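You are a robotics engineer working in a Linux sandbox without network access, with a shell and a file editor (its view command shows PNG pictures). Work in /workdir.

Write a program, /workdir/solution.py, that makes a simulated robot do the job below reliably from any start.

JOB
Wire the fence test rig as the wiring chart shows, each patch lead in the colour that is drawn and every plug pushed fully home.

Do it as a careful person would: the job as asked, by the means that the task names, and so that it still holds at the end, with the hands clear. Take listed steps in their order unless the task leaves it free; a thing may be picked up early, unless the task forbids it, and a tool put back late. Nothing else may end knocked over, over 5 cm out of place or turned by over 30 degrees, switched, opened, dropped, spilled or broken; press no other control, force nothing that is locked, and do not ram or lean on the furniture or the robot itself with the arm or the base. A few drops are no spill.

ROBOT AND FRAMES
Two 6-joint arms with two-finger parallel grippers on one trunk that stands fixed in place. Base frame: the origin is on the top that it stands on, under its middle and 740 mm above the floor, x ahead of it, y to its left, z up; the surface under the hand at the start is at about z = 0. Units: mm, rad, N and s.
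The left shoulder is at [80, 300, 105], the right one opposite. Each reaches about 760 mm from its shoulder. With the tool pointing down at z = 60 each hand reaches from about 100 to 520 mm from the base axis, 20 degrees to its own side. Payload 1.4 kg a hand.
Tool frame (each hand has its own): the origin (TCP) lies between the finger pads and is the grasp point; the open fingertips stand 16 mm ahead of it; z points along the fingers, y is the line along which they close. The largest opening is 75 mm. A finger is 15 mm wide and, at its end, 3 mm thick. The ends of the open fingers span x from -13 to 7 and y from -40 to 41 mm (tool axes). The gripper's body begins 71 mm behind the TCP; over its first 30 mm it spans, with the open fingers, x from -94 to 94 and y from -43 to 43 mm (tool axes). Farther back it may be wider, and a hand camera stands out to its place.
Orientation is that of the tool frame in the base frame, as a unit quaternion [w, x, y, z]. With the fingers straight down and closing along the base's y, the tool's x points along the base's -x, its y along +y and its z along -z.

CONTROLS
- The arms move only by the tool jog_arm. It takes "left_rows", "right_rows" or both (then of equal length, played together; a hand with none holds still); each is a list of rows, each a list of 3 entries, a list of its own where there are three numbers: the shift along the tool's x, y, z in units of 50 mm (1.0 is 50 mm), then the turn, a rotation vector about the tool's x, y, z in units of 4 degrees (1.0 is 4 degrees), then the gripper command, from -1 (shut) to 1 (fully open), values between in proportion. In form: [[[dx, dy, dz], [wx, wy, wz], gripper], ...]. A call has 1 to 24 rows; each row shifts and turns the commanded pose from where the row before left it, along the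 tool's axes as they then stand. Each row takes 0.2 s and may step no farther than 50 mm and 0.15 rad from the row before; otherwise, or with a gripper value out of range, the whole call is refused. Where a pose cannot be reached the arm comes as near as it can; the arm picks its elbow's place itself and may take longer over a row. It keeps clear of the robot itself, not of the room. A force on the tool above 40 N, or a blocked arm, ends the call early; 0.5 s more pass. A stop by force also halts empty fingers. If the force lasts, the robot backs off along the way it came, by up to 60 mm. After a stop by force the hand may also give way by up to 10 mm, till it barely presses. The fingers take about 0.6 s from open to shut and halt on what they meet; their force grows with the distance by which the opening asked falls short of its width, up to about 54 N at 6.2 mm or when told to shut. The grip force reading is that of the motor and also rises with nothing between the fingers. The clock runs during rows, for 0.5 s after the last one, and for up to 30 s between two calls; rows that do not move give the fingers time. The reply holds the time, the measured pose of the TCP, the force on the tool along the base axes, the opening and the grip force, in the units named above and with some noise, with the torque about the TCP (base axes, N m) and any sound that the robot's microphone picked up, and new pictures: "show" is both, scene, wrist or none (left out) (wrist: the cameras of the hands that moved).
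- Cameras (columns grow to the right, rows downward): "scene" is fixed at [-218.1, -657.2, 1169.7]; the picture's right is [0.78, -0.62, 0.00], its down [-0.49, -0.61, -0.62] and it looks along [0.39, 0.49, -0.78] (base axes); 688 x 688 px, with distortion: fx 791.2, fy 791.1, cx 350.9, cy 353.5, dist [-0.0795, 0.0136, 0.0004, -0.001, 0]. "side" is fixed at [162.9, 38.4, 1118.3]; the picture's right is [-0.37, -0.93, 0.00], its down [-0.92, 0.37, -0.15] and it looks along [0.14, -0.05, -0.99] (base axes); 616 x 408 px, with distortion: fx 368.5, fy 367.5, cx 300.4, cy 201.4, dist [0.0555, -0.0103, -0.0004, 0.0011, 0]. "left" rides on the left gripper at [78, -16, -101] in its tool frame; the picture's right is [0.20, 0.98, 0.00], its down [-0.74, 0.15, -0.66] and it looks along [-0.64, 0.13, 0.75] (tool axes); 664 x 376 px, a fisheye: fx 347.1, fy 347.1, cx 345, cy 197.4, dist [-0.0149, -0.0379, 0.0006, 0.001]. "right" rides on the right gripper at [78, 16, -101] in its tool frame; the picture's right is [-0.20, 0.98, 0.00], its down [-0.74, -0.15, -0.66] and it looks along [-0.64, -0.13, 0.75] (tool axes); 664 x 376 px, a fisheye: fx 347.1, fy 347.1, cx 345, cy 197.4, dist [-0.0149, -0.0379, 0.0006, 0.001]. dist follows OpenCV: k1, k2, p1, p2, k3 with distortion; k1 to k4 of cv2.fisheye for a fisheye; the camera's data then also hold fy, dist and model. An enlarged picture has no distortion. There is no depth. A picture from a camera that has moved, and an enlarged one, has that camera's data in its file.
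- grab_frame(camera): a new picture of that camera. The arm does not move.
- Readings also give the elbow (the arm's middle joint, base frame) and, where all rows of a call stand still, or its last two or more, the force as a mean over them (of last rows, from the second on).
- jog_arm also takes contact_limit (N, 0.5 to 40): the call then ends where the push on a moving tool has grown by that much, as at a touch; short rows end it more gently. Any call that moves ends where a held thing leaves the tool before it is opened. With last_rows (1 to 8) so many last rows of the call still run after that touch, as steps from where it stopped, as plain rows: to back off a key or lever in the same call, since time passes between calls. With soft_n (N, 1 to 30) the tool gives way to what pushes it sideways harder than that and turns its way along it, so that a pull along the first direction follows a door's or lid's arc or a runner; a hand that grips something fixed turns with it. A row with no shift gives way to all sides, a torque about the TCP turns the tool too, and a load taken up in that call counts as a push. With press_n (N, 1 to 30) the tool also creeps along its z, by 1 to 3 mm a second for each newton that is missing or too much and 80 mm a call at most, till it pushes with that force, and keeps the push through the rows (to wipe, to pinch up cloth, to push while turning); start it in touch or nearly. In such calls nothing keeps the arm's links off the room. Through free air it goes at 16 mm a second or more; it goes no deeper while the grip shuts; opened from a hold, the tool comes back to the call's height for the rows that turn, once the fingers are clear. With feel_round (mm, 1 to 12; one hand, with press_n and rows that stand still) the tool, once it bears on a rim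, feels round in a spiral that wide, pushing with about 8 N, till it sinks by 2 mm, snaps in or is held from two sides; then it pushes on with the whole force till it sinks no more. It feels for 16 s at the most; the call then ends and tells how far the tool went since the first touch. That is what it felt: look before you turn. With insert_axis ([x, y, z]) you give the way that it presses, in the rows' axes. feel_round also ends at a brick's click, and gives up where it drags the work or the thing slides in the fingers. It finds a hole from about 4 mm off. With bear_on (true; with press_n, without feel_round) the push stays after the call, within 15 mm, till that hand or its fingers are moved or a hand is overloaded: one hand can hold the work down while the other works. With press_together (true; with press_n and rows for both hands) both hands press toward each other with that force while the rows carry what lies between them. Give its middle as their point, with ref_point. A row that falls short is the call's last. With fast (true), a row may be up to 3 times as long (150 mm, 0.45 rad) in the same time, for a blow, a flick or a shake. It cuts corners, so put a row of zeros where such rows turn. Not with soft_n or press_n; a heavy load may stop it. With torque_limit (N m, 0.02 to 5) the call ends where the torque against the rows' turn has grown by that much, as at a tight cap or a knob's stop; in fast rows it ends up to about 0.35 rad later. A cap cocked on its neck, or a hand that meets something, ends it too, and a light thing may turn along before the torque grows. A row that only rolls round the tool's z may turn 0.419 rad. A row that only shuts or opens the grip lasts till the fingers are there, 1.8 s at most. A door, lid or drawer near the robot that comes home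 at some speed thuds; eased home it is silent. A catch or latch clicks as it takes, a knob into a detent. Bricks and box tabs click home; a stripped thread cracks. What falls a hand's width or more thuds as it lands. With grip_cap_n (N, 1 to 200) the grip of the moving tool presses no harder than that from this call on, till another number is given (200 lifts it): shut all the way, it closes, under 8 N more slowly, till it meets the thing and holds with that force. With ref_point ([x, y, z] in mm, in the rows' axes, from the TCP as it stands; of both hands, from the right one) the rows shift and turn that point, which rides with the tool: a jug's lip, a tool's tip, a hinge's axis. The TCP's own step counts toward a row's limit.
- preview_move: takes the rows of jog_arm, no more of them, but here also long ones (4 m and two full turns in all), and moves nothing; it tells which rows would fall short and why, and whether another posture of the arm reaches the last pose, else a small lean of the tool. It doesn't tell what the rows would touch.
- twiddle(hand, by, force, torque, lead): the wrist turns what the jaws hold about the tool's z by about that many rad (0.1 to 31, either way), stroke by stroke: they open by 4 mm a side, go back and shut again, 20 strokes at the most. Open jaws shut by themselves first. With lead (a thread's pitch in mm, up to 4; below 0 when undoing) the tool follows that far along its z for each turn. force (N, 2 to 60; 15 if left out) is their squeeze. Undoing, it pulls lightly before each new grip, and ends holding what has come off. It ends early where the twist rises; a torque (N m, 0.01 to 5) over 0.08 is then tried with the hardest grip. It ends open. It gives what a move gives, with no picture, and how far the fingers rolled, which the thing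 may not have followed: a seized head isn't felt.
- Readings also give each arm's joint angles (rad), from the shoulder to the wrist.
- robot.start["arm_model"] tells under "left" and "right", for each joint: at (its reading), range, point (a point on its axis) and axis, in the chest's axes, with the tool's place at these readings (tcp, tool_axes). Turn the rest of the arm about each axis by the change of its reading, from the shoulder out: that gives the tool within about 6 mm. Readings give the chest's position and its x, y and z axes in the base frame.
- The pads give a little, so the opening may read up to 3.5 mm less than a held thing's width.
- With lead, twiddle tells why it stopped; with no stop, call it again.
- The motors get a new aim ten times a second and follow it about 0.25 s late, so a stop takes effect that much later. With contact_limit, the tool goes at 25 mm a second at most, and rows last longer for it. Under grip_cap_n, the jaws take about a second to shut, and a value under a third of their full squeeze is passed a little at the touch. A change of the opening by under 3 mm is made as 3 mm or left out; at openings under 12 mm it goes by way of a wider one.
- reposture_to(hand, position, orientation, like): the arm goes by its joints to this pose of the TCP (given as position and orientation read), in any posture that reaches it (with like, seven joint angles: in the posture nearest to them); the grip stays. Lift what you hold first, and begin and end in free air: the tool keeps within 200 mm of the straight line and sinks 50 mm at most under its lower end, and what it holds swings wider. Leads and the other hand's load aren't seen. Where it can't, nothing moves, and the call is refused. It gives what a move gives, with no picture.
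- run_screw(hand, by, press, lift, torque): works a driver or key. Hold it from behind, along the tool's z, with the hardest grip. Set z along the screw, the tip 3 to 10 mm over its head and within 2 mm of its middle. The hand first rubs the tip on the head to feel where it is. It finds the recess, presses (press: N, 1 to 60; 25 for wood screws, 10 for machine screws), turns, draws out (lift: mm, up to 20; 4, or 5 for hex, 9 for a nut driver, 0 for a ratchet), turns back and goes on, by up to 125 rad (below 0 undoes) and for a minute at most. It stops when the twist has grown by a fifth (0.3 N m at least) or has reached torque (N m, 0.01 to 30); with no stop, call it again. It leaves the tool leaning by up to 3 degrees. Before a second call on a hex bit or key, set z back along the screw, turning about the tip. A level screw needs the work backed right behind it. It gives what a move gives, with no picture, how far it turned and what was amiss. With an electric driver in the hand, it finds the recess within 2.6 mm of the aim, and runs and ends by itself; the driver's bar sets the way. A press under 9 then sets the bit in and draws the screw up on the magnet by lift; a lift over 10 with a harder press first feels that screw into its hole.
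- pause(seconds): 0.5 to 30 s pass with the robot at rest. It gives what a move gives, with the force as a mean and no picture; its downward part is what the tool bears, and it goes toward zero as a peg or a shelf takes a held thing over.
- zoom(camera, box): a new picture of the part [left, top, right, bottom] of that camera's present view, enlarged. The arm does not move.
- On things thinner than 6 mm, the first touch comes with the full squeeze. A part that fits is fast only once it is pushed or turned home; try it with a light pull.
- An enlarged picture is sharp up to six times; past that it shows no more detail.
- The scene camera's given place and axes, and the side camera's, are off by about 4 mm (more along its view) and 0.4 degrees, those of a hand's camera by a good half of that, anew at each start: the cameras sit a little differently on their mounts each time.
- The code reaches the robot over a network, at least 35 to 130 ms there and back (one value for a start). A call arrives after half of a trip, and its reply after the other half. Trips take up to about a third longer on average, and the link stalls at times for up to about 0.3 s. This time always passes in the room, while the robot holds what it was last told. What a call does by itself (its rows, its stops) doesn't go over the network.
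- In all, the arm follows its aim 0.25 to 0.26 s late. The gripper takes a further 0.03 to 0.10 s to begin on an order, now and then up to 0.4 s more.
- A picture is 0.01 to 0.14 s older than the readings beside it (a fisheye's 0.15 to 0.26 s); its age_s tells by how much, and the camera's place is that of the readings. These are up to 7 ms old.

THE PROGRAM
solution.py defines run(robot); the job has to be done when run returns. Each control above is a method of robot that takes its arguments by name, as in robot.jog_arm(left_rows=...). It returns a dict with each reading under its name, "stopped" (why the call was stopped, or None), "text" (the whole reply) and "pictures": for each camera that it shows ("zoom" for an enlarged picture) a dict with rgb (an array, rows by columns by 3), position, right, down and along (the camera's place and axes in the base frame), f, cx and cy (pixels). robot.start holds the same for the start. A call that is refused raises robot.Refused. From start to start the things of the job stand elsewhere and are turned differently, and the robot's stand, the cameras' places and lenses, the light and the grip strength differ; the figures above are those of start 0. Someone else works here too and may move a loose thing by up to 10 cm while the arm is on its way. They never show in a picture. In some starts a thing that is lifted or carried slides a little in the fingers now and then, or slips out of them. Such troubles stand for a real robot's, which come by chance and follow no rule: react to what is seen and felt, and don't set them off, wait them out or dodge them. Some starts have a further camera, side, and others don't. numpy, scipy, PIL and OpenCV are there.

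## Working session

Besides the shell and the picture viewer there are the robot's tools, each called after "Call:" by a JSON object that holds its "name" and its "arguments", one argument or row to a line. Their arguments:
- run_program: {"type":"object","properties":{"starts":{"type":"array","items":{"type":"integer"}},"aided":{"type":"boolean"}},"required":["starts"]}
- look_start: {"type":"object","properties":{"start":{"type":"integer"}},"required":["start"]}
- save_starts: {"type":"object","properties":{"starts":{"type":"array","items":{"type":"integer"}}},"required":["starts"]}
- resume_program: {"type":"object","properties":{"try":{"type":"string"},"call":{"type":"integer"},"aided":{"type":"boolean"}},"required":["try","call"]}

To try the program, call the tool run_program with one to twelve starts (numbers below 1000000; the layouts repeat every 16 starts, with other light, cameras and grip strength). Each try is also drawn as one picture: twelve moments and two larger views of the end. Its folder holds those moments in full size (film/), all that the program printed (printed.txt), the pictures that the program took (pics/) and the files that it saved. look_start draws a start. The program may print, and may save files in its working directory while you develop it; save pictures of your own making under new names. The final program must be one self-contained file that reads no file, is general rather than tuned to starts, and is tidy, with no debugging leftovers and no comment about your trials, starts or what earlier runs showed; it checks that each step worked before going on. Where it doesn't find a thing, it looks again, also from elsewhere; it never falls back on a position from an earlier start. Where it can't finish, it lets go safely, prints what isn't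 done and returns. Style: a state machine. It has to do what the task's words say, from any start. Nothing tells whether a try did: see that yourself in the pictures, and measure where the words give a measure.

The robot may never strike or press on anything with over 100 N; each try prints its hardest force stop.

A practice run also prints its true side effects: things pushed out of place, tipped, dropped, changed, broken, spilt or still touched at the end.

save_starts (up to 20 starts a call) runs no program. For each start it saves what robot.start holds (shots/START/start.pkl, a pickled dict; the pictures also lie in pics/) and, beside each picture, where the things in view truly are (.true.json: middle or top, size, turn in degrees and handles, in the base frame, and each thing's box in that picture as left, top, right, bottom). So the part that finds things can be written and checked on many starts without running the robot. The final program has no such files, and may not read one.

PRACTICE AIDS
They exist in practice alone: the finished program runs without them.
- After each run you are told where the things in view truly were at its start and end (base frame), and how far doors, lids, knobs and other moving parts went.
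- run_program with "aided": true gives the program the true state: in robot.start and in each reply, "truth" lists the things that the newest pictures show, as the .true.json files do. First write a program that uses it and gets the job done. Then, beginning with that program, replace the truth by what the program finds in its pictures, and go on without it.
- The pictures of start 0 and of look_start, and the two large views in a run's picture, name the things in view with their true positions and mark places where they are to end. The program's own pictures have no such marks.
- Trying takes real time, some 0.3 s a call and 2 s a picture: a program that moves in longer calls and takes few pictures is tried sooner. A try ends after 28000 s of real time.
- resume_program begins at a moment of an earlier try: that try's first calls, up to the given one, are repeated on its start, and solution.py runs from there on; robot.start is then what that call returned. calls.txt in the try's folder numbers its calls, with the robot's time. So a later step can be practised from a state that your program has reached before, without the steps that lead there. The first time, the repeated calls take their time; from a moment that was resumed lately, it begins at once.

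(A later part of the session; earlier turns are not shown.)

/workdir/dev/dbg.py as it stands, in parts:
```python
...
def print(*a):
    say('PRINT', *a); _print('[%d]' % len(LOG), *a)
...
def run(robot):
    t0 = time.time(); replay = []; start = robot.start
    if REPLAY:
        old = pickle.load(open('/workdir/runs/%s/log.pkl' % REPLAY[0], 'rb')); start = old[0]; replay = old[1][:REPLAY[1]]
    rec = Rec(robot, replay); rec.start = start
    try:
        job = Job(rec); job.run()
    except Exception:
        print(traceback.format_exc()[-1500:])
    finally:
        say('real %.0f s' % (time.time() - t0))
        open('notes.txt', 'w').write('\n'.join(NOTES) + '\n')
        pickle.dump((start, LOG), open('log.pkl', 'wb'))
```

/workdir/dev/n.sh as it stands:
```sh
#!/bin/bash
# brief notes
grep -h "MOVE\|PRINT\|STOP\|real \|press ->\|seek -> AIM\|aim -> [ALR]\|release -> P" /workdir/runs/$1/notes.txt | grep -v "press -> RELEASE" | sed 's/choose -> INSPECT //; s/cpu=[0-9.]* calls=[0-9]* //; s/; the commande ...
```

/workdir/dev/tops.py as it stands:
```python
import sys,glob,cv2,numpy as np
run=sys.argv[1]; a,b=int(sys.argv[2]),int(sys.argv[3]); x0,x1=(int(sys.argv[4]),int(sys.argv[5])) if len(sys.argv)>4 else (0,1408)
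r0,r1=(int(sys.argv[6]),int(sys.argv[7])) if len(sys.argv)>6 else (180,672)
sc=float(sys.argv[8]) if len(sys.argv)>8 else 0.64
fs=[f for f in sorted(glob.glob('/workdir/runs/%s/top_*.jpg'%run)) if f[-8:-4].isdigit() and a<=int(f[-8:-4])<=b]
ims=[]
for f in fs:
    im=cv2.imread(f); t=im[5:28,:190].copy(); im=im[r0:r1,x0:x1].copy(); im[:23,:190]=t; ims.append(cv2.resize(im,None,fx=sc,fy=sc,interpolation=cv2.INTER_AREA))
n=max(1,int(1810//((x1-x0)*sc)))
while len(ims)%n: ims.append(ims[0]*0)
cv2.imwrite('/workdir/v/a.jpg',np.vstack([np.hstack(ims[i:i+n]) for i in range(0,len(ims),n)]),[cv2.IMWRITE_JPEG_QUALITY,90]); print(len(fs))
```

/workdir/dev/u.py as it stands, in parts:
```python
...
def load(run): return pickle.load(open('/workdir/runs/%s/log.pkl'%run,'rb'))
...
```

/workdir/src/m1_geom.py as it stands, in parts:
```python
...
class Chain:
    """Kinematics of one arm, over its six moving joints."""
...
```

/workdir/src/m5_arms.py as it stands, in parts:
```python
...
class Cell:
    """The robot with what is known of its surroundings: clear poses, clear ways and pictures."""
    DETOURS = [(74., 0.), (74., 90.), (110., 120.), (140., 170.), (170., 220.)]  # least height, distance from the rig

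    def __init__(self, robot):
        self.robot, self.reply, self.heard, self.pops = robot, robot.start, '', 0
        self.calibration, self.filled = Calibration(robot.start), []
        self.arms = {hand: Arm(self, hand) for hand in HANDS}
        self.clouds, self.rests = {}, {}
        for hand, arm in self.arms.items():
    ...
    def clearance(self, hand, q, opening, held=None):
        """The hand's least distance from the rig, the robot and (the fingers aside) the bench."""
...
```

View /workdir/v/b.jpg

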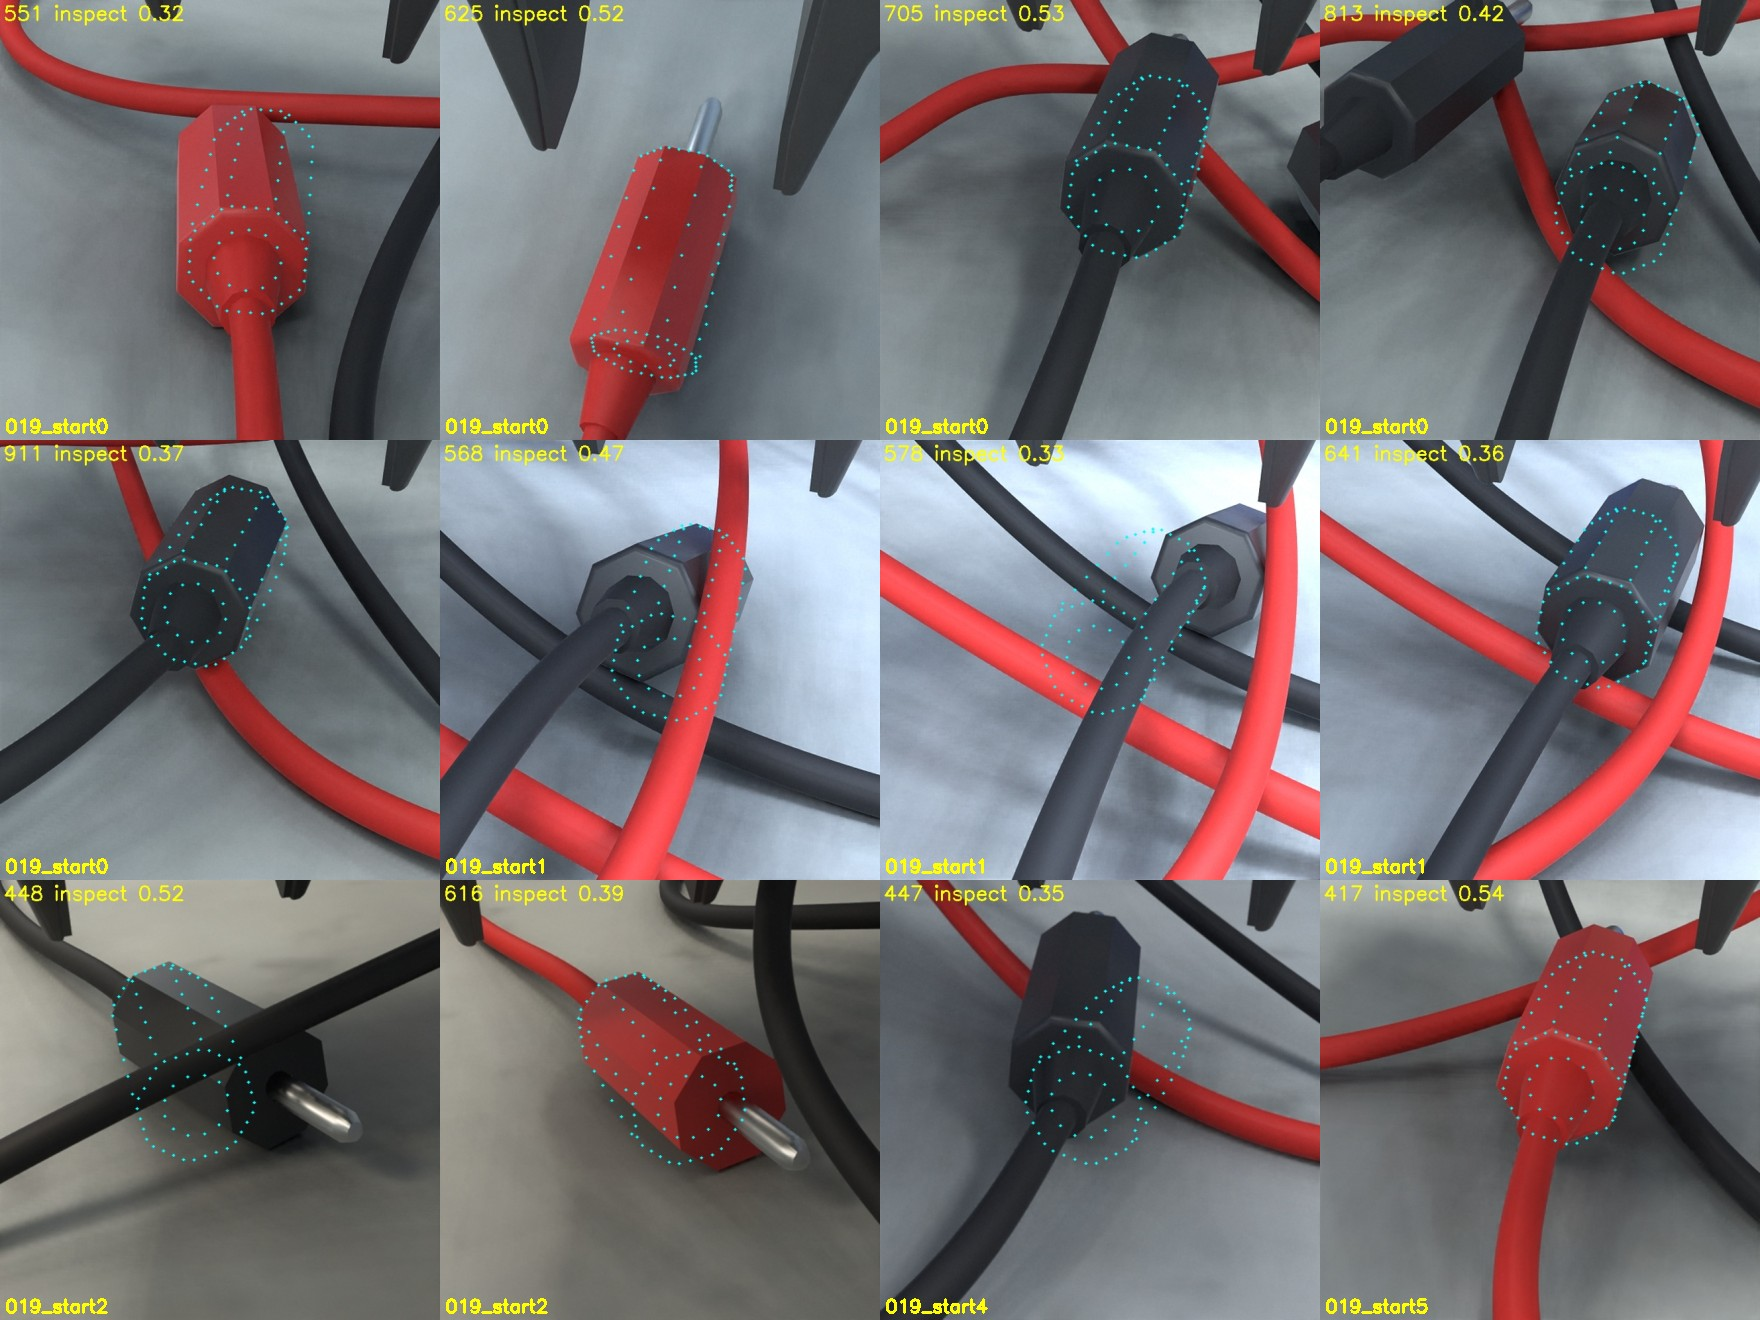

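```bash
cd /workdir; for s in 7 2; do echo == $s; dev/n.sh 019_start$s | cut -c1-130; done; grep STOP runs/019_start[127]/notes.txt | cut -c1-260 | head; python dev/tops.py 019_start7 0 1000 0 1408 100 672 0.42
```

```text
== 7
[100] t=236 MOVE 1: left red end 1 u=620 hd=-24 -> None RELAY u=-95 d=130 hd=-0 tilt 0.7 False
[127] t=310 MOVE 2: left yellow end 0 u=464 hd=16 -> None RELAY u=575 d=130 hd=-0 tilt 0.7 False
[148] t=372 MOVE 3: left black end 0 u=371 hd=-13 -> OUT - 
[171] t=423 MOVE 4: right black end 1 u=432 hd=-9 -> ENERGISER - 
[190] press -> AIM t=477 
[190] aim -> LAY_DOWN t=477 tip [-10.3   0.6  -0.7]
[198] t=492 MOVE 5: right black end 1 u=479 hd=-47 -> ENERGISER - 
[221] t=545 MOVE 6: right yellow end 0 u=574 hd=-15 -> ENERGISER FENCE 
[241] t=589 MOVE 7: right yellow end 1 u=651 hd=-30 -> METER FENCE 
[264] t=641 MOVE 8: right green end 0 u=678 hd=8 -> ENERGISER EARTH 
[286] t=689 MOVE 9: right green end 1 u=722 hd=-38 -> METER EARTH 
[308] t=742 MOVE 10: left red end 1 u=317 hd=-7 -> ENERGISER + 
[331] t=794 MOVE 11: left red end 0 u=291 hd=53 -> OUT + 
[355] t=847 MOVE 12: left red end 1 u=108 hd=11 -> None RELAY u=425 d=130 hd=-0 tilt 0.0 False
[375] t=901 MOVE 13: left black end 1 u=104 hd=8 -> None RELAY u=-115 d=-130 hd=-0 tilt 0.7 False
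[393] t=952 MOVE 14: left black end 0 u=184 hd=-61 -> None RELAY u=209 d=134 hd=-0 tilt 0.3 False
[413] t=1001 MOVE 15: left black end 1 u=306 hd=1 -> BAT - 
[435] t=1045 MOVE 16: left black end 0 u=201 hd=45 -> BATTERY - 
[460] t=1104 MOVE 17: left red end 1 u=429 hd=4 -> None RELAY u=223 d=124 hd=23 tilt 0.7 False
[480] t=1156 MOVE 18: left red end 1 u=221 hd=22 -> BAT + 
[502] t=1203 MOVE 19: left red end 0 u=158 hd=35 -> BATTERY + 
[524] STOP stopped in row 6 (left hand): the force on the tool passed its limit at 41 N (the readings are from after the stop) []
[525] STOP stopped in row 8 (left hand): the force on the tool passed its limit at 45 N (the readings are from after the stop) []
[543] PRINT finish: the left arm was stopped
[543] real 2247 s
== 2
[68] t=145 MOVE 1: right red end 0 u=567 hd=25 -> None RELAY u=795 d=-110 hd=1 tilt 0.7 False
[88] t=210 MOVE 2: right yellow end 1 u=516 hd=-7 -> METER FENCE 
[110] t=262 MOVE 3: right yellow end 0 u=464 hd=57 -> ENERGISER FENCE 
[132] t=316 MOVE 4: right green end 0 u=700 hd=16 -> ENERGISER EARTH 
[154] t=368 MOVE 5: right green end 1 u=738 hd=-47 -> METER EARTH 
[176] t=420 MOVE 6: left red end 0 u=245 hd=10 -> None RELAY u=-165 d=150 hd=1 tilt 0.7 False
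[245] t=611 MOVE 7: left red end 0 u=66 hd=42 -> None RELAY u=-165 d=-150 hd=1 tilt 0.7 False
[267] t=675 MOVE 8: left black end 0 u=143 hd=2 -> BATTERY - 
[289] t=724 MOVE 9: left black end 1 u=201 hd=-5 -> BAT - 
[300] aim -> AIM t=750 tip [-18.1   1.3   2.7]
[300] aim -> LAY_DOWN t=750 tip [-18.1   1.3   2.7]
[308] t=770 MOVE 10: right black end 1 u=326 hd=-51 -> BAT - 
[333] t=831 MOVE 11: left black end 0 u=389 hd=13 -> None RELAY u=407 d=134 hd=1 tilt 0.7 False
[355] t=897 MOVE 12: right black end 1 u=433 hd=-7 -> ENERGISER - 
[379] t=948 MOVE 13: right black end 0 u=373 hd=50 -> OUT - 
[401] t=996 MOVE 14: left black end 0 u=-57 hd=13 -> None RELAY u=120 d=134 hd=1 tilt 0.7 False
[420] t=1049 MOVE 15: left black end 0 u=115 hd=-8 -> SOLAR - 
[442] t=1098 MOVE 16: right black end 1 u=156 hd=115 -> PV - 
[448] PRINT Could not make out a black plug
[454] t=1132 MOVE 17: left black end 1 u=161 hd=-45 -> PV - 
[477] t=1189 MOVE 18: right red end 1 u=857 hd=-17 -> None RELAY u=457 d=134 hd=1 tilt 0.7 False
[498] t=1247 MOVE 19: right red end 0 u=423 hd=11 -> OUT + 
[522] t=1298 MOVE 20: right red end 1 u=481 hd=-45 -> ENERGISER + 
[544] t=1345 MOVE 21: left red end 0 u=-167 hd=-2 -> None RELAY u=86 d=158 hd=1 tilt 0.7 False
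[567] t=1415 MOVE 22: left red end 1 u=72 hd=30 -> None RELAY u=225 d=158 hd=1 tilt 0.7 False
[588] t=1470 MOVE 23: left red end 0 u=146 hd=3 -> BATTERY + 
[610] t=1516 MOVE 24: right red end 1 u=226 hd=106 -> BAT + 
[616] PRINT Could not make out a red plug
[624] t=1554 MOVE 25: left red end 1 u=236 hd=-60 -> BAT + 
[647] t=1612 MOVE 26: left red end 0 u=-169 hd=1 -> None RELAY u=63 d=168 hd=24 tilt 0.7 False
[667] t=1665 MOVE 27: left red end 0 u=56 hd=5 -> SOLAR + 
[689] t=1710 MOVE 28: left red end 1 u=112 hd=1 -> PV + 
[708] PRINT The rig is wired as the chart shows.
[708] real 2899 s
runs/019_start1/notes.txt:[611] STOP None ["left hand out of reach, approached as far as the arm canrow 1 (row 1: the arm can't take that pose from this posture; short by 0.0 mm and 0.14 rad)"]
runs/019_start1/notes.txt:[613] STOP None ["left hand out of reach, approached as far as the arm canrow 1 (row 1: the arm would meet the robot's body; short by 40.0 mm and 0.017 rad)"]
runs/019_start7/notes.txt:[524] STOP stopped in row 6 (left hand): the force on the tool passed its limit at 41 N (the readings are from after the stop); the commanded pose is now the measured one []
runs/019_start7/notes.txt:[525] STOP stopped in row 8 (left hand): the force on the tool passed its limit at 45 N (the readings are from after the stop); the commanded pose is now the measured one []
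runs/019_start7/notes.txt:[528] STOP None ['left hand out of reach, approached as far as the arm canrow 3 (row 3: joint 4 at its end (1 is at the shoulder); short by 9.0 mm and 0.017 rad)']
runs/019_start7/notes.txt:[533] STOP None ['left hand out of reach, approached as far as the arm canrow 5 (row 5: joint 4 at its end (1 is at the shoulder); short by 10.0 mm and 0.052 rad)']
runs/019_start7/notes.txt:[534] STOP None ['left hand out of reach, approached as far as the arm canrow 1 (row 1: joint 4 at its end (1 is at the shoulder); short by 4.0 mm and 0.035 rad)']
runs/019_start7/notes.txt:[535] STOP None ['left hand out of reach, approached as far as the arm canrow 1 (row 1: joint 4 at its end (1 is at the shoulder); short by 5.0 mm and 0.035 rad)']
runs/019_start7/notes.txt:[536] STOP None ['left hand out of reach, approached as far as the arm canrow 1 (row 1: joint 4 at its end (1 is at the shoulder); short by 5.0 mm and 0.035 rad)']
runs/019_start7/notes.txt:[537] STOP None ['left hand out of reach, approached as far as the arm canrow 1 (row 1: joint 4 at its end (1 is at the shoulder); short by 5.0 mm and 0.035 rad)']
21
```

View /workdir/v/a.jpg

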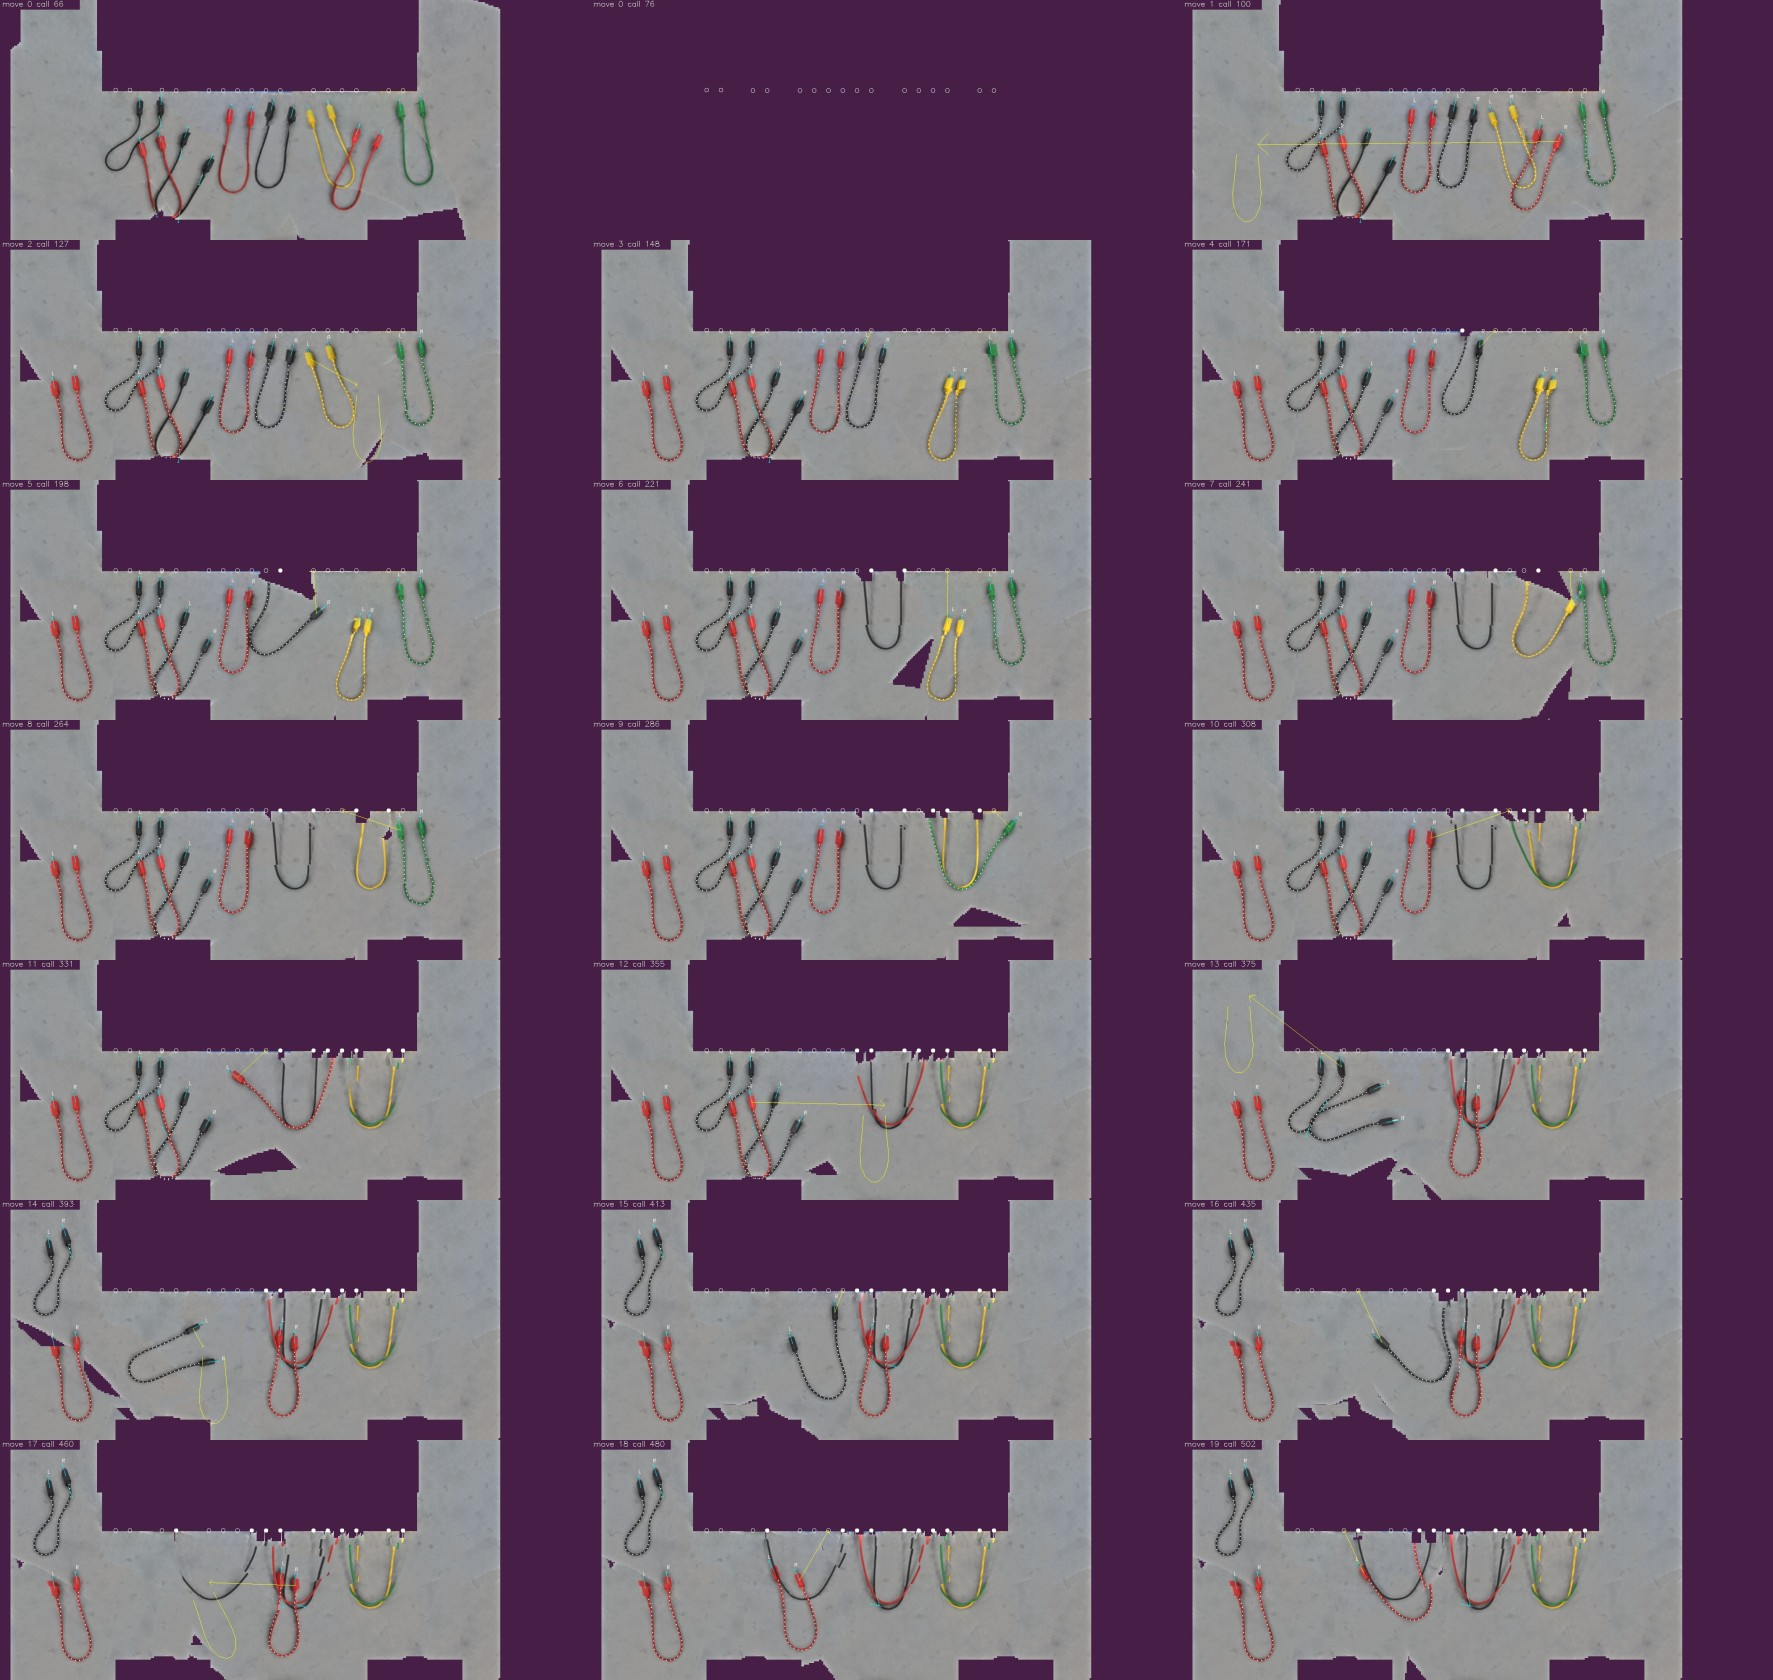

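View /workdir/runs/019_start7/film.png

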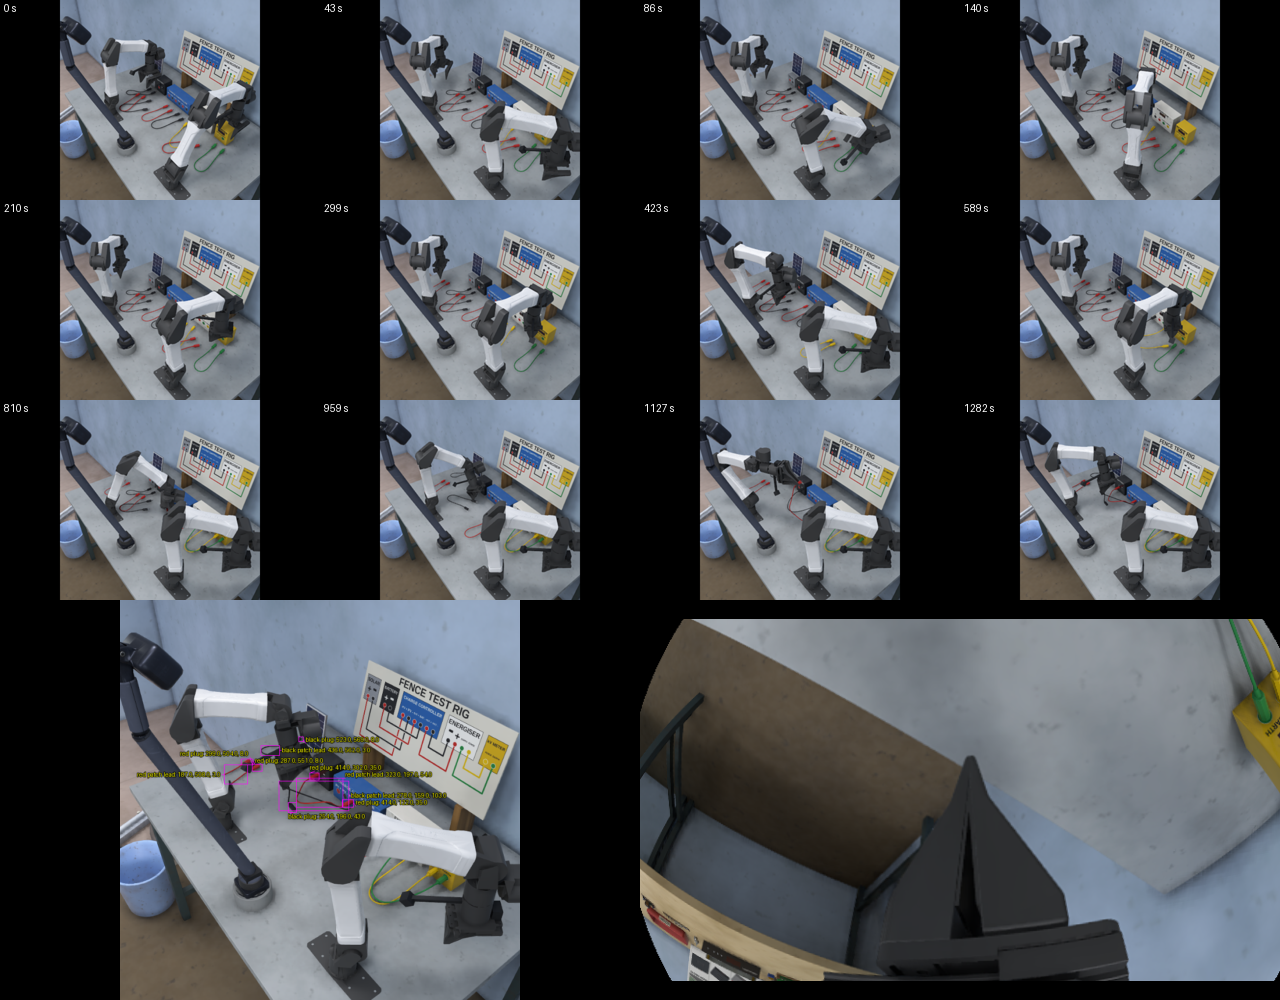

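```bash
cd /workdir; sed -n '/^\[50[2-9]\]/p;/^\[5[12][0-9]\]/p' runs/019_start7/notes.txt | cut -c1-170 | head -50; cat > dev/pics.py <<'EOF'
"""pics.py RUN a b ncols width : the pictures in the log between two calls"""
import sys,pickle,cv2,numpy as np
st,L=pickle.load(open('/workdir/runs/%s/log.pkl'%sys.argv[1],'rb')); a,b,n,w=map(int,sys.argv[2:6]); ims=[]
for k,(name,kw,rep) in enumerate(L):
    if a<=k+1<=b:
        for c,p in rep['pictures'].items():
            im=cv2.imdecode(np.frombuffer(p['rgb'],np.uint8),1)[::-1,::-1,::-1]; h=w*2//3; s=min(w/im.shape[1],h/im.shape[0]); im=cv2.resize(im,None,fx=s,fy=s,interpolation=cv2.INTER_AREA)
            o=np.zeros((h,w,3),np.uint8); o[:im.shape[0],:im.shape[1]]=im[:h,:w]; cv2.putText(o,'%d %s'%(k+1,c),(5,20),0,0.6,(0,255,255),2); ims.append(o)
while len(ims)%n: ims.append(ims[0]*0)
cv2.imwrite('/workdir/v/b.jpg',np.vstack([np.hstack(ims[i:i+n]) for i in range(0,len(ims),n)]),[cv2.IMWRITE_JPEG_QUALITY,90]); print(len(ims))
EOF
python dev/pics.py 019_start7 498 543 3 600
```

```text
[502] survey -> CHOOSE t=1203 cpu=2.6 calls=4 
[502] choose -> INSPECT t=1203 cpu=1.7 calls=0 MOVE 19: left red end 0 u=158 hd=35 -> BATTERY + 
[505]   settle err [ 0.3  0.9 -0.2] fric [ 3.   7.1 10.9  7.1  5.7  5.1]
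[506]   fit 0.80 red [311.7 253.8   8.8] moved [-3.6  0.1  1.9] [-9.1 -0.8 -1.5] in hand [  6.7  -0.4 -34.7]
[506] inspect -> GRASP t=1214 cpu=0.7 calls=4 
[507]   slide err [-0.5  0.  -0.1] [-0.  0. -0.] tipz 20.4
[508]   slide err [-0.9  1.3  1.4] [ 0.2  0.3 -0.1] tipz 2.9
[509]   grip 0.0 13.6 53.7
[509] grasp -> AIM t=1219 cpu=0.0 calls=3 
[512]   settle err [ 0.4 -1.4  0.5] fric [ 3.4  7.4 10.2  7.4  6.2  5.2]
[513]   fit 0.84 red [377.2 302.5  36.3] moved [0.1 0.5 0.8] [-4.9  2.4  0. ] in hand [ 11.1   0.5 -10.4]
[513]   ring [0.  0.8 0.5]
[513] aim -> SEEK t=1229 cpu=2.9 calls=4 tip [-9.5 -1.9 -0.2]
[516]   push (10.0, 10.0, 2) [11.3 -0.5 -0.1] [-10.12, -0.23, -1.27]
[516] seek -> PRESS t=1238 cpu=0.1 calls=3 tip [11.3 -0.5 -0.1]
[517]   push (12.0, 26.0, 4) [11.9 -0.2 -1.6] None
[518] heard snap
[518]   push (12.0, 30.0, 4) [15.8  0.4 -1.1] None
[518] press -> RELEASE t=1244 cpu=0.1 calls=2 
[519]   grip 24.0 23.6 0.1
[520]   fit 0.83 red [401.3 303.9  35.1] moved [-1.2 -0.8  0.9] [ 0.6 -0.7 -0.1] in hand [13.4 -1.5 -7.6]
[521]   slide err [-3.6 -0.8 -3.9] [-0.2  1.2 -0.4] tipz 54.4
[521] release -> SURVEY t=1248 cpu=0.6 calls=3 
[524] STOP stopped in row 6 (left hand): the force on the tool passed its limit at 41 N (the readings are from after the stop); the commanded pose is now the measured one
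[524] PRINT survey: the left arm was stopped
[524] recover -> SURVEY t=1255 cpu=0.2 calls=0 
[525] STOP stopped in row 8 (left hand): the force on the tool passed its limit at 45 N (the readings are from after the stop); the commanded pose is now the measured one
[525] PRINT survey: the left arm was stopped
[525] recover -> SURVEY t=1257 cpu=0.1 calls=0 
[526] heard pop
[528] STOP None ['left hand out of reach, approached as far as the arm canrow 3 (row 3: joint 4 at its end (1 is at the shoulder); short by 9.0 mm and 0.017 rad)']
[528] PRINT survey: the left arm was stopped
[528] recover -> SURVEY t=1262 cpu=0.1 calls=0 
9
```

View /workdir/v/b.jpg

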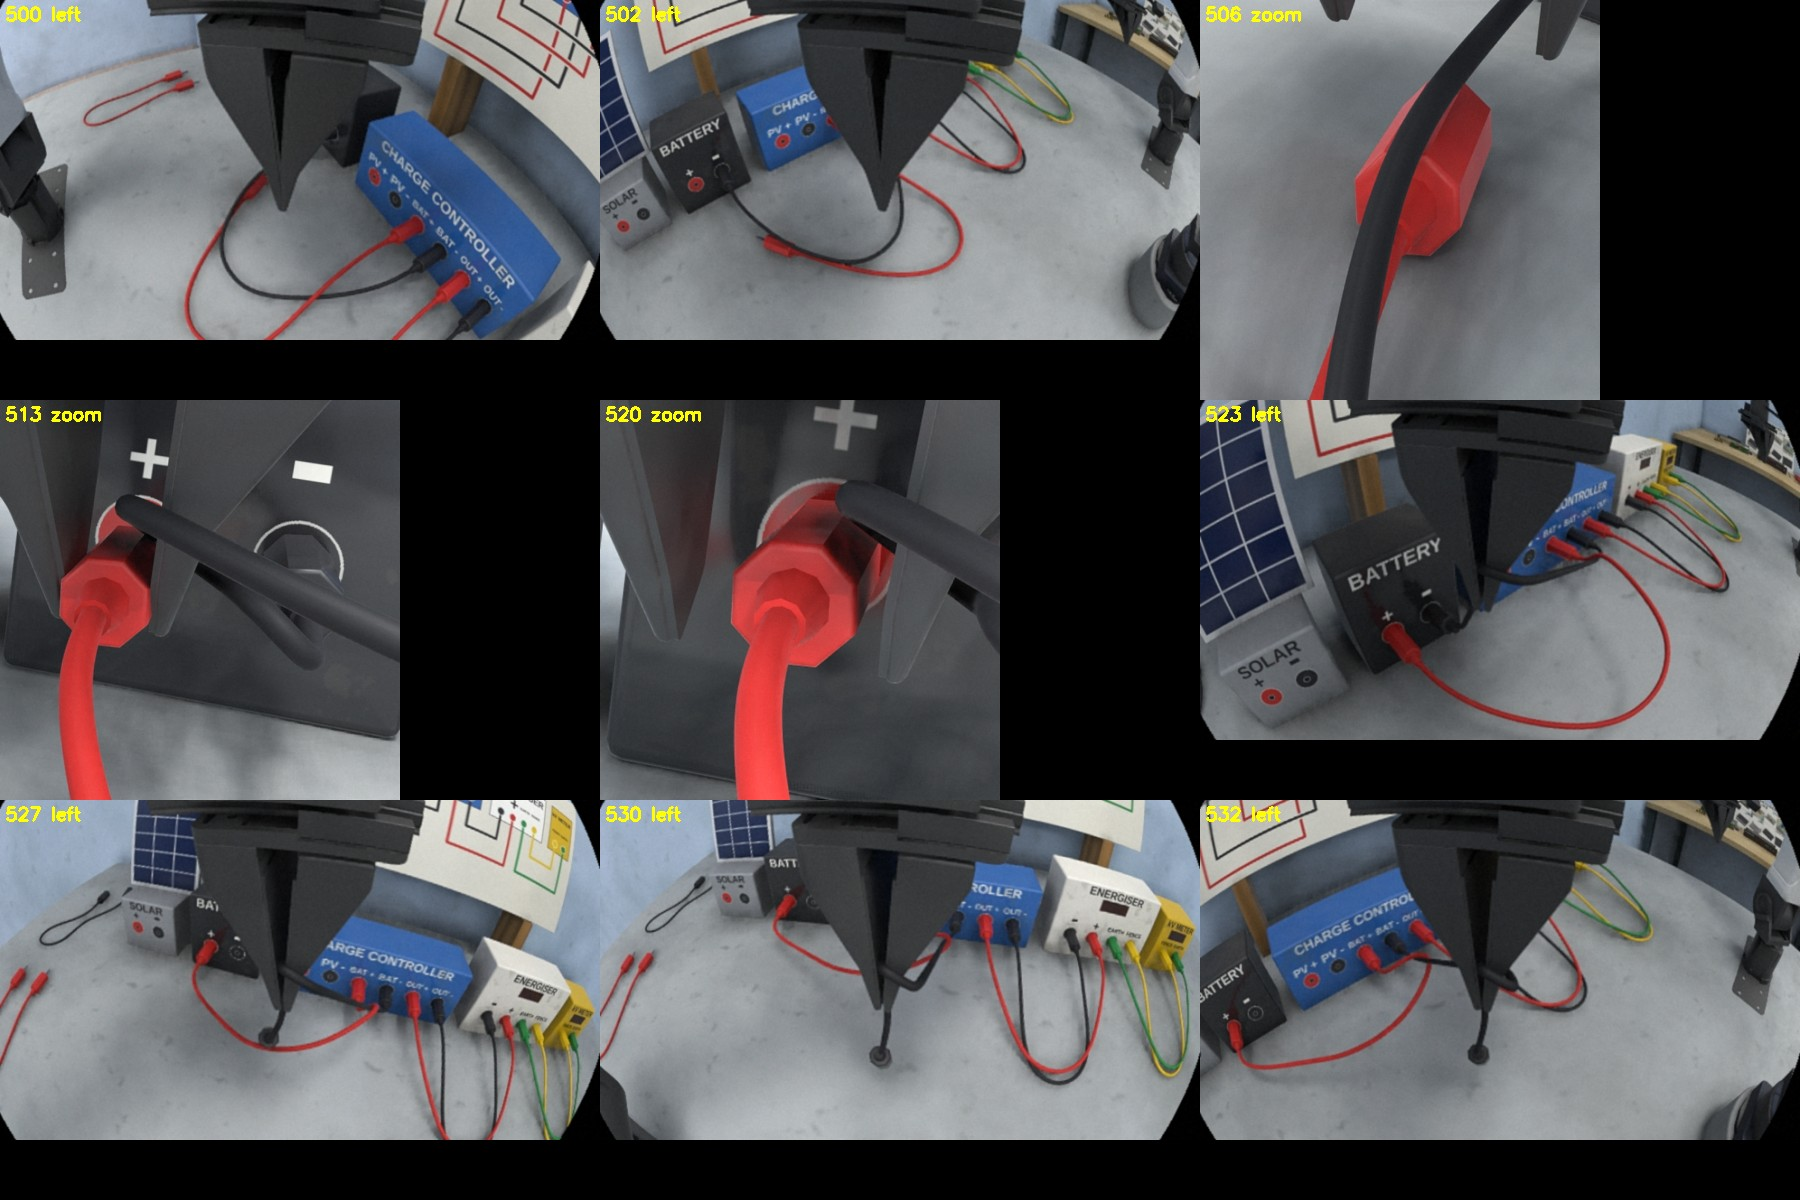

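```bash
cd /workdir; cat dev/t.py | head -60; cat > /tmp/a.py <<'EOF'
exec(open('/workdir/dev/t.py').read())
np.set_printoptions(precision=2,suppress=True,linewidth=200)
for run,ns in (('019_start0',(418,419,716,717)),('019_start1',(609,610,611,612,613)),('019_start7',(527,528,533,534))):
    st,L=pickle.load(open('/workdir/runs/%s/log.pkl'%run,'rb'))
    cell=Cell(type('R',(),{'start':st}))
    if run.endswith('0'): print(cell.arms['left'].chain.limits.T)
    for n in ns:
        name,kw,rep=L[n-1]
        q=np.array(rep['left_joint angles'])[Chain.MOVING] if 'left_joint angles' in rep else None
        print(run,n,name,len(kw.get('left_rows',[])),q,rep.get('left_position'), None if q is None else cell.clearance('left',q,27.), rep.get('right_position'))
    print(L[ns[1]-1][2]['text'][:900])
EOF
python /tmp/a.py
```

```text
import sys,pickle,glob,time
import numpy as np
np.set_printoptions(precision=2, suppress=True, linewidth=190)
for f in sorted(glob.glob('/workdir/src/m*.py')): exec(compile(open(f).read(),f,'exec'))
def load_views(run, st=None):
    L=pickle.load(open(run+'/log.pkl','rb'))
    if st is None: st=L[0][1]
    cal=Calibration(st); V=[]; last=st
    for t,r in L:
        if t=='start': continue
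        if 'left_position' in r: last=r
        for k,c in (r.get('pictures') or {}).items():
            if c['position'][2]>500: continue
            h=min(HANDS,key=lambda h:abs(np.linalg.norm(np.array(c['position'])-last[h+'_position'])-129)+0.01*np.linalg.norm(np.array(c['position'])-last[h+'_position']-orientation(last,h)@cal.mounts[h][0])*100)
            v=View(c,h,{k:read_joints(last,k,cal.chains[k]) for k in HANDS},last[h+'_gripper_width']); v.tag=t; v.truth=r.get('truth'); V.append(cal.place(v))
    return st,cal,V
def bgr(v): return np.clip(v.rgb[...,::-1],0,255).astype(np.uint8).copy()
def sheet(ims,n,path='/workdir/v/a.png'):
    ims=list(ims)
    while len(ims)%n: ims.append(ims[0]*0)
    cv2.imwrite(path,np.vstack([np.hstack(ims[i:i+n]) for i in range(0,len(ims),n)]))

def calib(cal,V):
    for v in V: cal.note(v,find_controller(v))
    cal.guess_rig(); cal.solve(1.5)
    for reach in (10,5,2):
        cal.sightings={}
        for v in V: cal.note(cal.place(v),measure_sockets(v,cal.rig,reach))
        m=cal.solve()
    for v in V: cal.place(v)
    return m
def showcal(cal):
    for h in HANDS:
        a=cal.values[cal._part(h)]; print('  ',h,np.degrees(a[:6]),np.degrees(a[6:9]),a[9:12],np.degrees(a[12:15]),a[15:])
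    print('  rig',cal.rig.origin,np.degrees(cal.rig.heading))
def top_image(b,plugs=(),leads=()):
    im=np.clip(b.rgb[...,::-1]*150,0,255).astype(np.uint8).copy(); im[b.quality==0]=(60,0,60)
    P=lambda p: tuple(int(round(x)) for x in Bench.cell(np.asarray(p)[:2]))
    for l in leads:
        for p in l: cv2.circle(im,P(p),1,(255,255,255),-1)
    for p in plugs:
        cv2.arrowedLine(im,P(p.position),P(p.position+30*level(p.heading)),(255,255,0),1); cv2.putText(im,'%.2f'%p.score,P(p.position+[38,12,0]),0,0.35,(255,255,255),1)
    return im
def draw_fit(v,p,im=None,col=(0,255,255),edges=False):
    im=bgr(v) if im is None else im
    if edges:
        e,_=picture_edges(v,v.focal[0]/np.linalg.norm(p.position-v.origin)); e=e.astype(int); im[e[:,1],e[:,0]]=(255,128,0)
    pl,_,_=plug_edges((v.origin-p.position)@p.axes)
    for x in v.pixels(p.position+pl@p.axes.T):
        if np.isfinite(x).all(): cv2.circle(im,(int(x[0]*16),int(x[1]*16)),36,col,-1,cv2.LINE_AA,4)
    x=v.pixels(p.at(PIN_END))
    if np.isfinite(x).all(): cv2.drawMarker(im,(int(x[0]),int(x[1])),(0,255,0),cv2.MARKER_CROSS,14,1)
    cv2.putText(im,'%.2f'%p.score,(5,22),0,0.8,(0,255,255),2)
    return im
[[-2.58 -1.54  0.03 -1.54  0.03 -2.06]
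 [ 3.02  2.06  3.05  1.54  3.11  2.06]]
019_start0 418 jog_arm 3 [1.38 1.05 0.7  0.76 1.87 0.38] [207.2, -290.8, 34.8] 19.259081056919726 [220.8, -449.3, 136.0]
019_start0 419 jog_arm 6 [1.38 1.04 0.73 0.73 1.87 0.38] [207.2, -290.4, 31.0] 19.514792692400235 [220.8, -449.3, 136.0]
019_start0 716 jog_arm 2 [-0.99  0.04  2.23  0.89  1.59  0.1 ] [173.9, 472.3, 17.7] 32.36814728622467 [216.5, -444.4, 133.7]
019_start0 717 jog_arm 24 [-0.4  -1.18  2.11  1.04  1.95  0.15] [160.2, 402.9, 267.5] 43.98017828346677 [216.5, -444.4, 133.7]
time: 979.1
left_position: [207.2, -290.4, 31.0]
left_orientation: [0.304, 0.408, 0.848, -0.147]
left_contact_force: [-0.9, 3.1, -1.1]
left_torque: [-0.02, 0.0, 0.01]
left_gripper_width: 27.0
left_grip_force: 0.2
left_joint angles: [1.381, 1.044, 0.0, 0.733, 0.735, 1.869, 0.384]
left_elbow: [107.1, 56.0, 238.0]
left hand out of reach, approached as far as the arm can: row 3 (row 3: the arm would meet the robot's body; short by 3.0 mm and 0.0 rad)
right_position: [220.8, -449.3, 136.0]
right_orientation: [0.053, 0.363, 0.93, -0.019]
right_contact_force: [0.3, 1.0, 0.1]
right_torque: [0.02, 0.0, 0.02]
right_gripper_width: 0.0
right_grip_force: 38.5
right_joint angles: [-0.75, -0.134, 0.0, 1.894, 1.271, 1.566, -0.005]
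right_elbow: [49.0, -289.1, 367.0]
left joints allow a turn about the tool's z of: [0.698, 0.0]
chest position: [0.1, 0.1, 105.0]
chest axes: [[1.0, 0.0, 0.0], [0.0, 1.0, 0.0]
019_start1 609 jog_arm 2 [ 0.12 -0.28  2.46  0.78  1.24 -1.39] [274.1, 261.4, 24.1] 58.65155310311738 [218.5, -448.4, 134.0]
019_start1 610 jog_arm 9 [-0.02 -0.57  2.61  0.84  1.22 -1.56] [245.5, 288.7, 33.1] 43.17462455115846 [218.5, -448.4, 134.0]
019_start1 611 jog_arm 2 [-0.02 -0.57  2.61  0.83  1.22 -1.56] [249.8, 288.5, 35.1] 45.51602844472494 [218.5, -448.4, 134.0]
019_start1 612 jog_arm 3 [-0.05 -0.77  2.64  1.16  1.23 -1.56] [175.8, 291.5, 35.9] -11.139403648434786 [218.5, -448.4, 134.0]
019_start1 613 jog_arm 12 [-0.05 -0.77  2.64  1.16  1.23 -1.56] [175.9, 291.6, 35.9] -11.139403648434786 [218.5, -448.4, 134.0]
time: 1386.9
left_position: [245.5, 288.7, 33.1]
left_orientation: [0.211, 0.696, 0.685, -0.031]
left_contact_force: [5.0, -1.5, 1.5]
left_torque: [0.0, -0.03, 0.01]
left_gripper_width: 1.9
left_grip_force: 59.6
left_joint angles: [-0.021, -0.571, 0.0, 2.609, 0.845, 1.223, -1.562]
left_elbow: [-63.0, 297.0, 326.8]
right_position: [218.5, -448.4, 134.0]
right_orientation: [0.049, 0.37, 0.928, -0.017]
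right_contact_force: [0.1, -0.8, 0.2]
right_torque: [0.0, -0.01, 0.0]
right_gripper_width: 0.0
right_grip_force: 39.6
right_joint angles: [-0.757, -0.136, 0.0, 1.902, 1.271, 1.566, 0.002]
right_elbow: [49.0, -288.8, 366.9]
left joints allow a turn about the tool's z of: [0.349, -0.873]
chest position: [0.2, -0.2, 105.0]
chest axes: [[1.0, 0.0, 0.0], [0.0, 1.0, 0.0], [0.0, 0.0, 1.0]]
019_start7 527 grab_frame 0 None None None None
019_start7 528 jog_arm 8 [ 0.72 -0.31  1.92  1.3   1.65  0.8 ] [208.6, 146.7, 162.5] 88.89857268563424 [220.9, -448.4, 136.2]
019_start7 533 jog_arm 21 [ 0.63 -0.2   1.87  1.33  1.54  0.06] [223.7, 172.5, 155.1] 47.637143778351415 [221.0, -448.4, 136.2]
019_start7 534 jog_arm 9 [ 0.62 -0.21  1.89  1.32  1.54  0.09] [222.5, 173.7, 153.5] 46.2246739466041 [221.0, -448.4, 136.2]
time: 1262.0
left_position: [208.6, 146.7, 162.5]
left_orientation: [0.11, -0.046, 0.992, -0.049]
left_contact_force: [13.1, -3.1, -6.1]
left_torque: [0.02, 0.04, 0.13]
left_gripper_width: 1.6
left_grip_force: 54.2
left_joint angles: [0.716, -0.307, 0.0, 1.923, 1.297, 1.649, 0.799]
left_elbow: [15.1, 339.0, 357.0]
left hand out of reach, approached as far as the arm can: row 3 (row 3: joint 4 at its end (1 is at the shoulder); short by 9.0 mm and 0.017 rad)
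right_position: [220.9, -448.4, 136.2]
right_orientation: [0.052, 0.364, 0.93, -0.017]
right_contact_force: [0.0, -0.8, -0.5]
right_torque: [-0.01, -0.03, 0.02]
right_gripper_width: 0.0
right_grip_force: 38.6
right_joint angles: [-0.749, -0.134, 0.0, 1.894, 1.272, 1.564, -0.002]
right_elbow: [49.0, -289.1, 366.9]
left joints allow a turn about the tool's z of: [2.094, -0.175]
chest position: [0.0, 0.2, 105.1]
chest axes: [[1.0, 0.0, -
```

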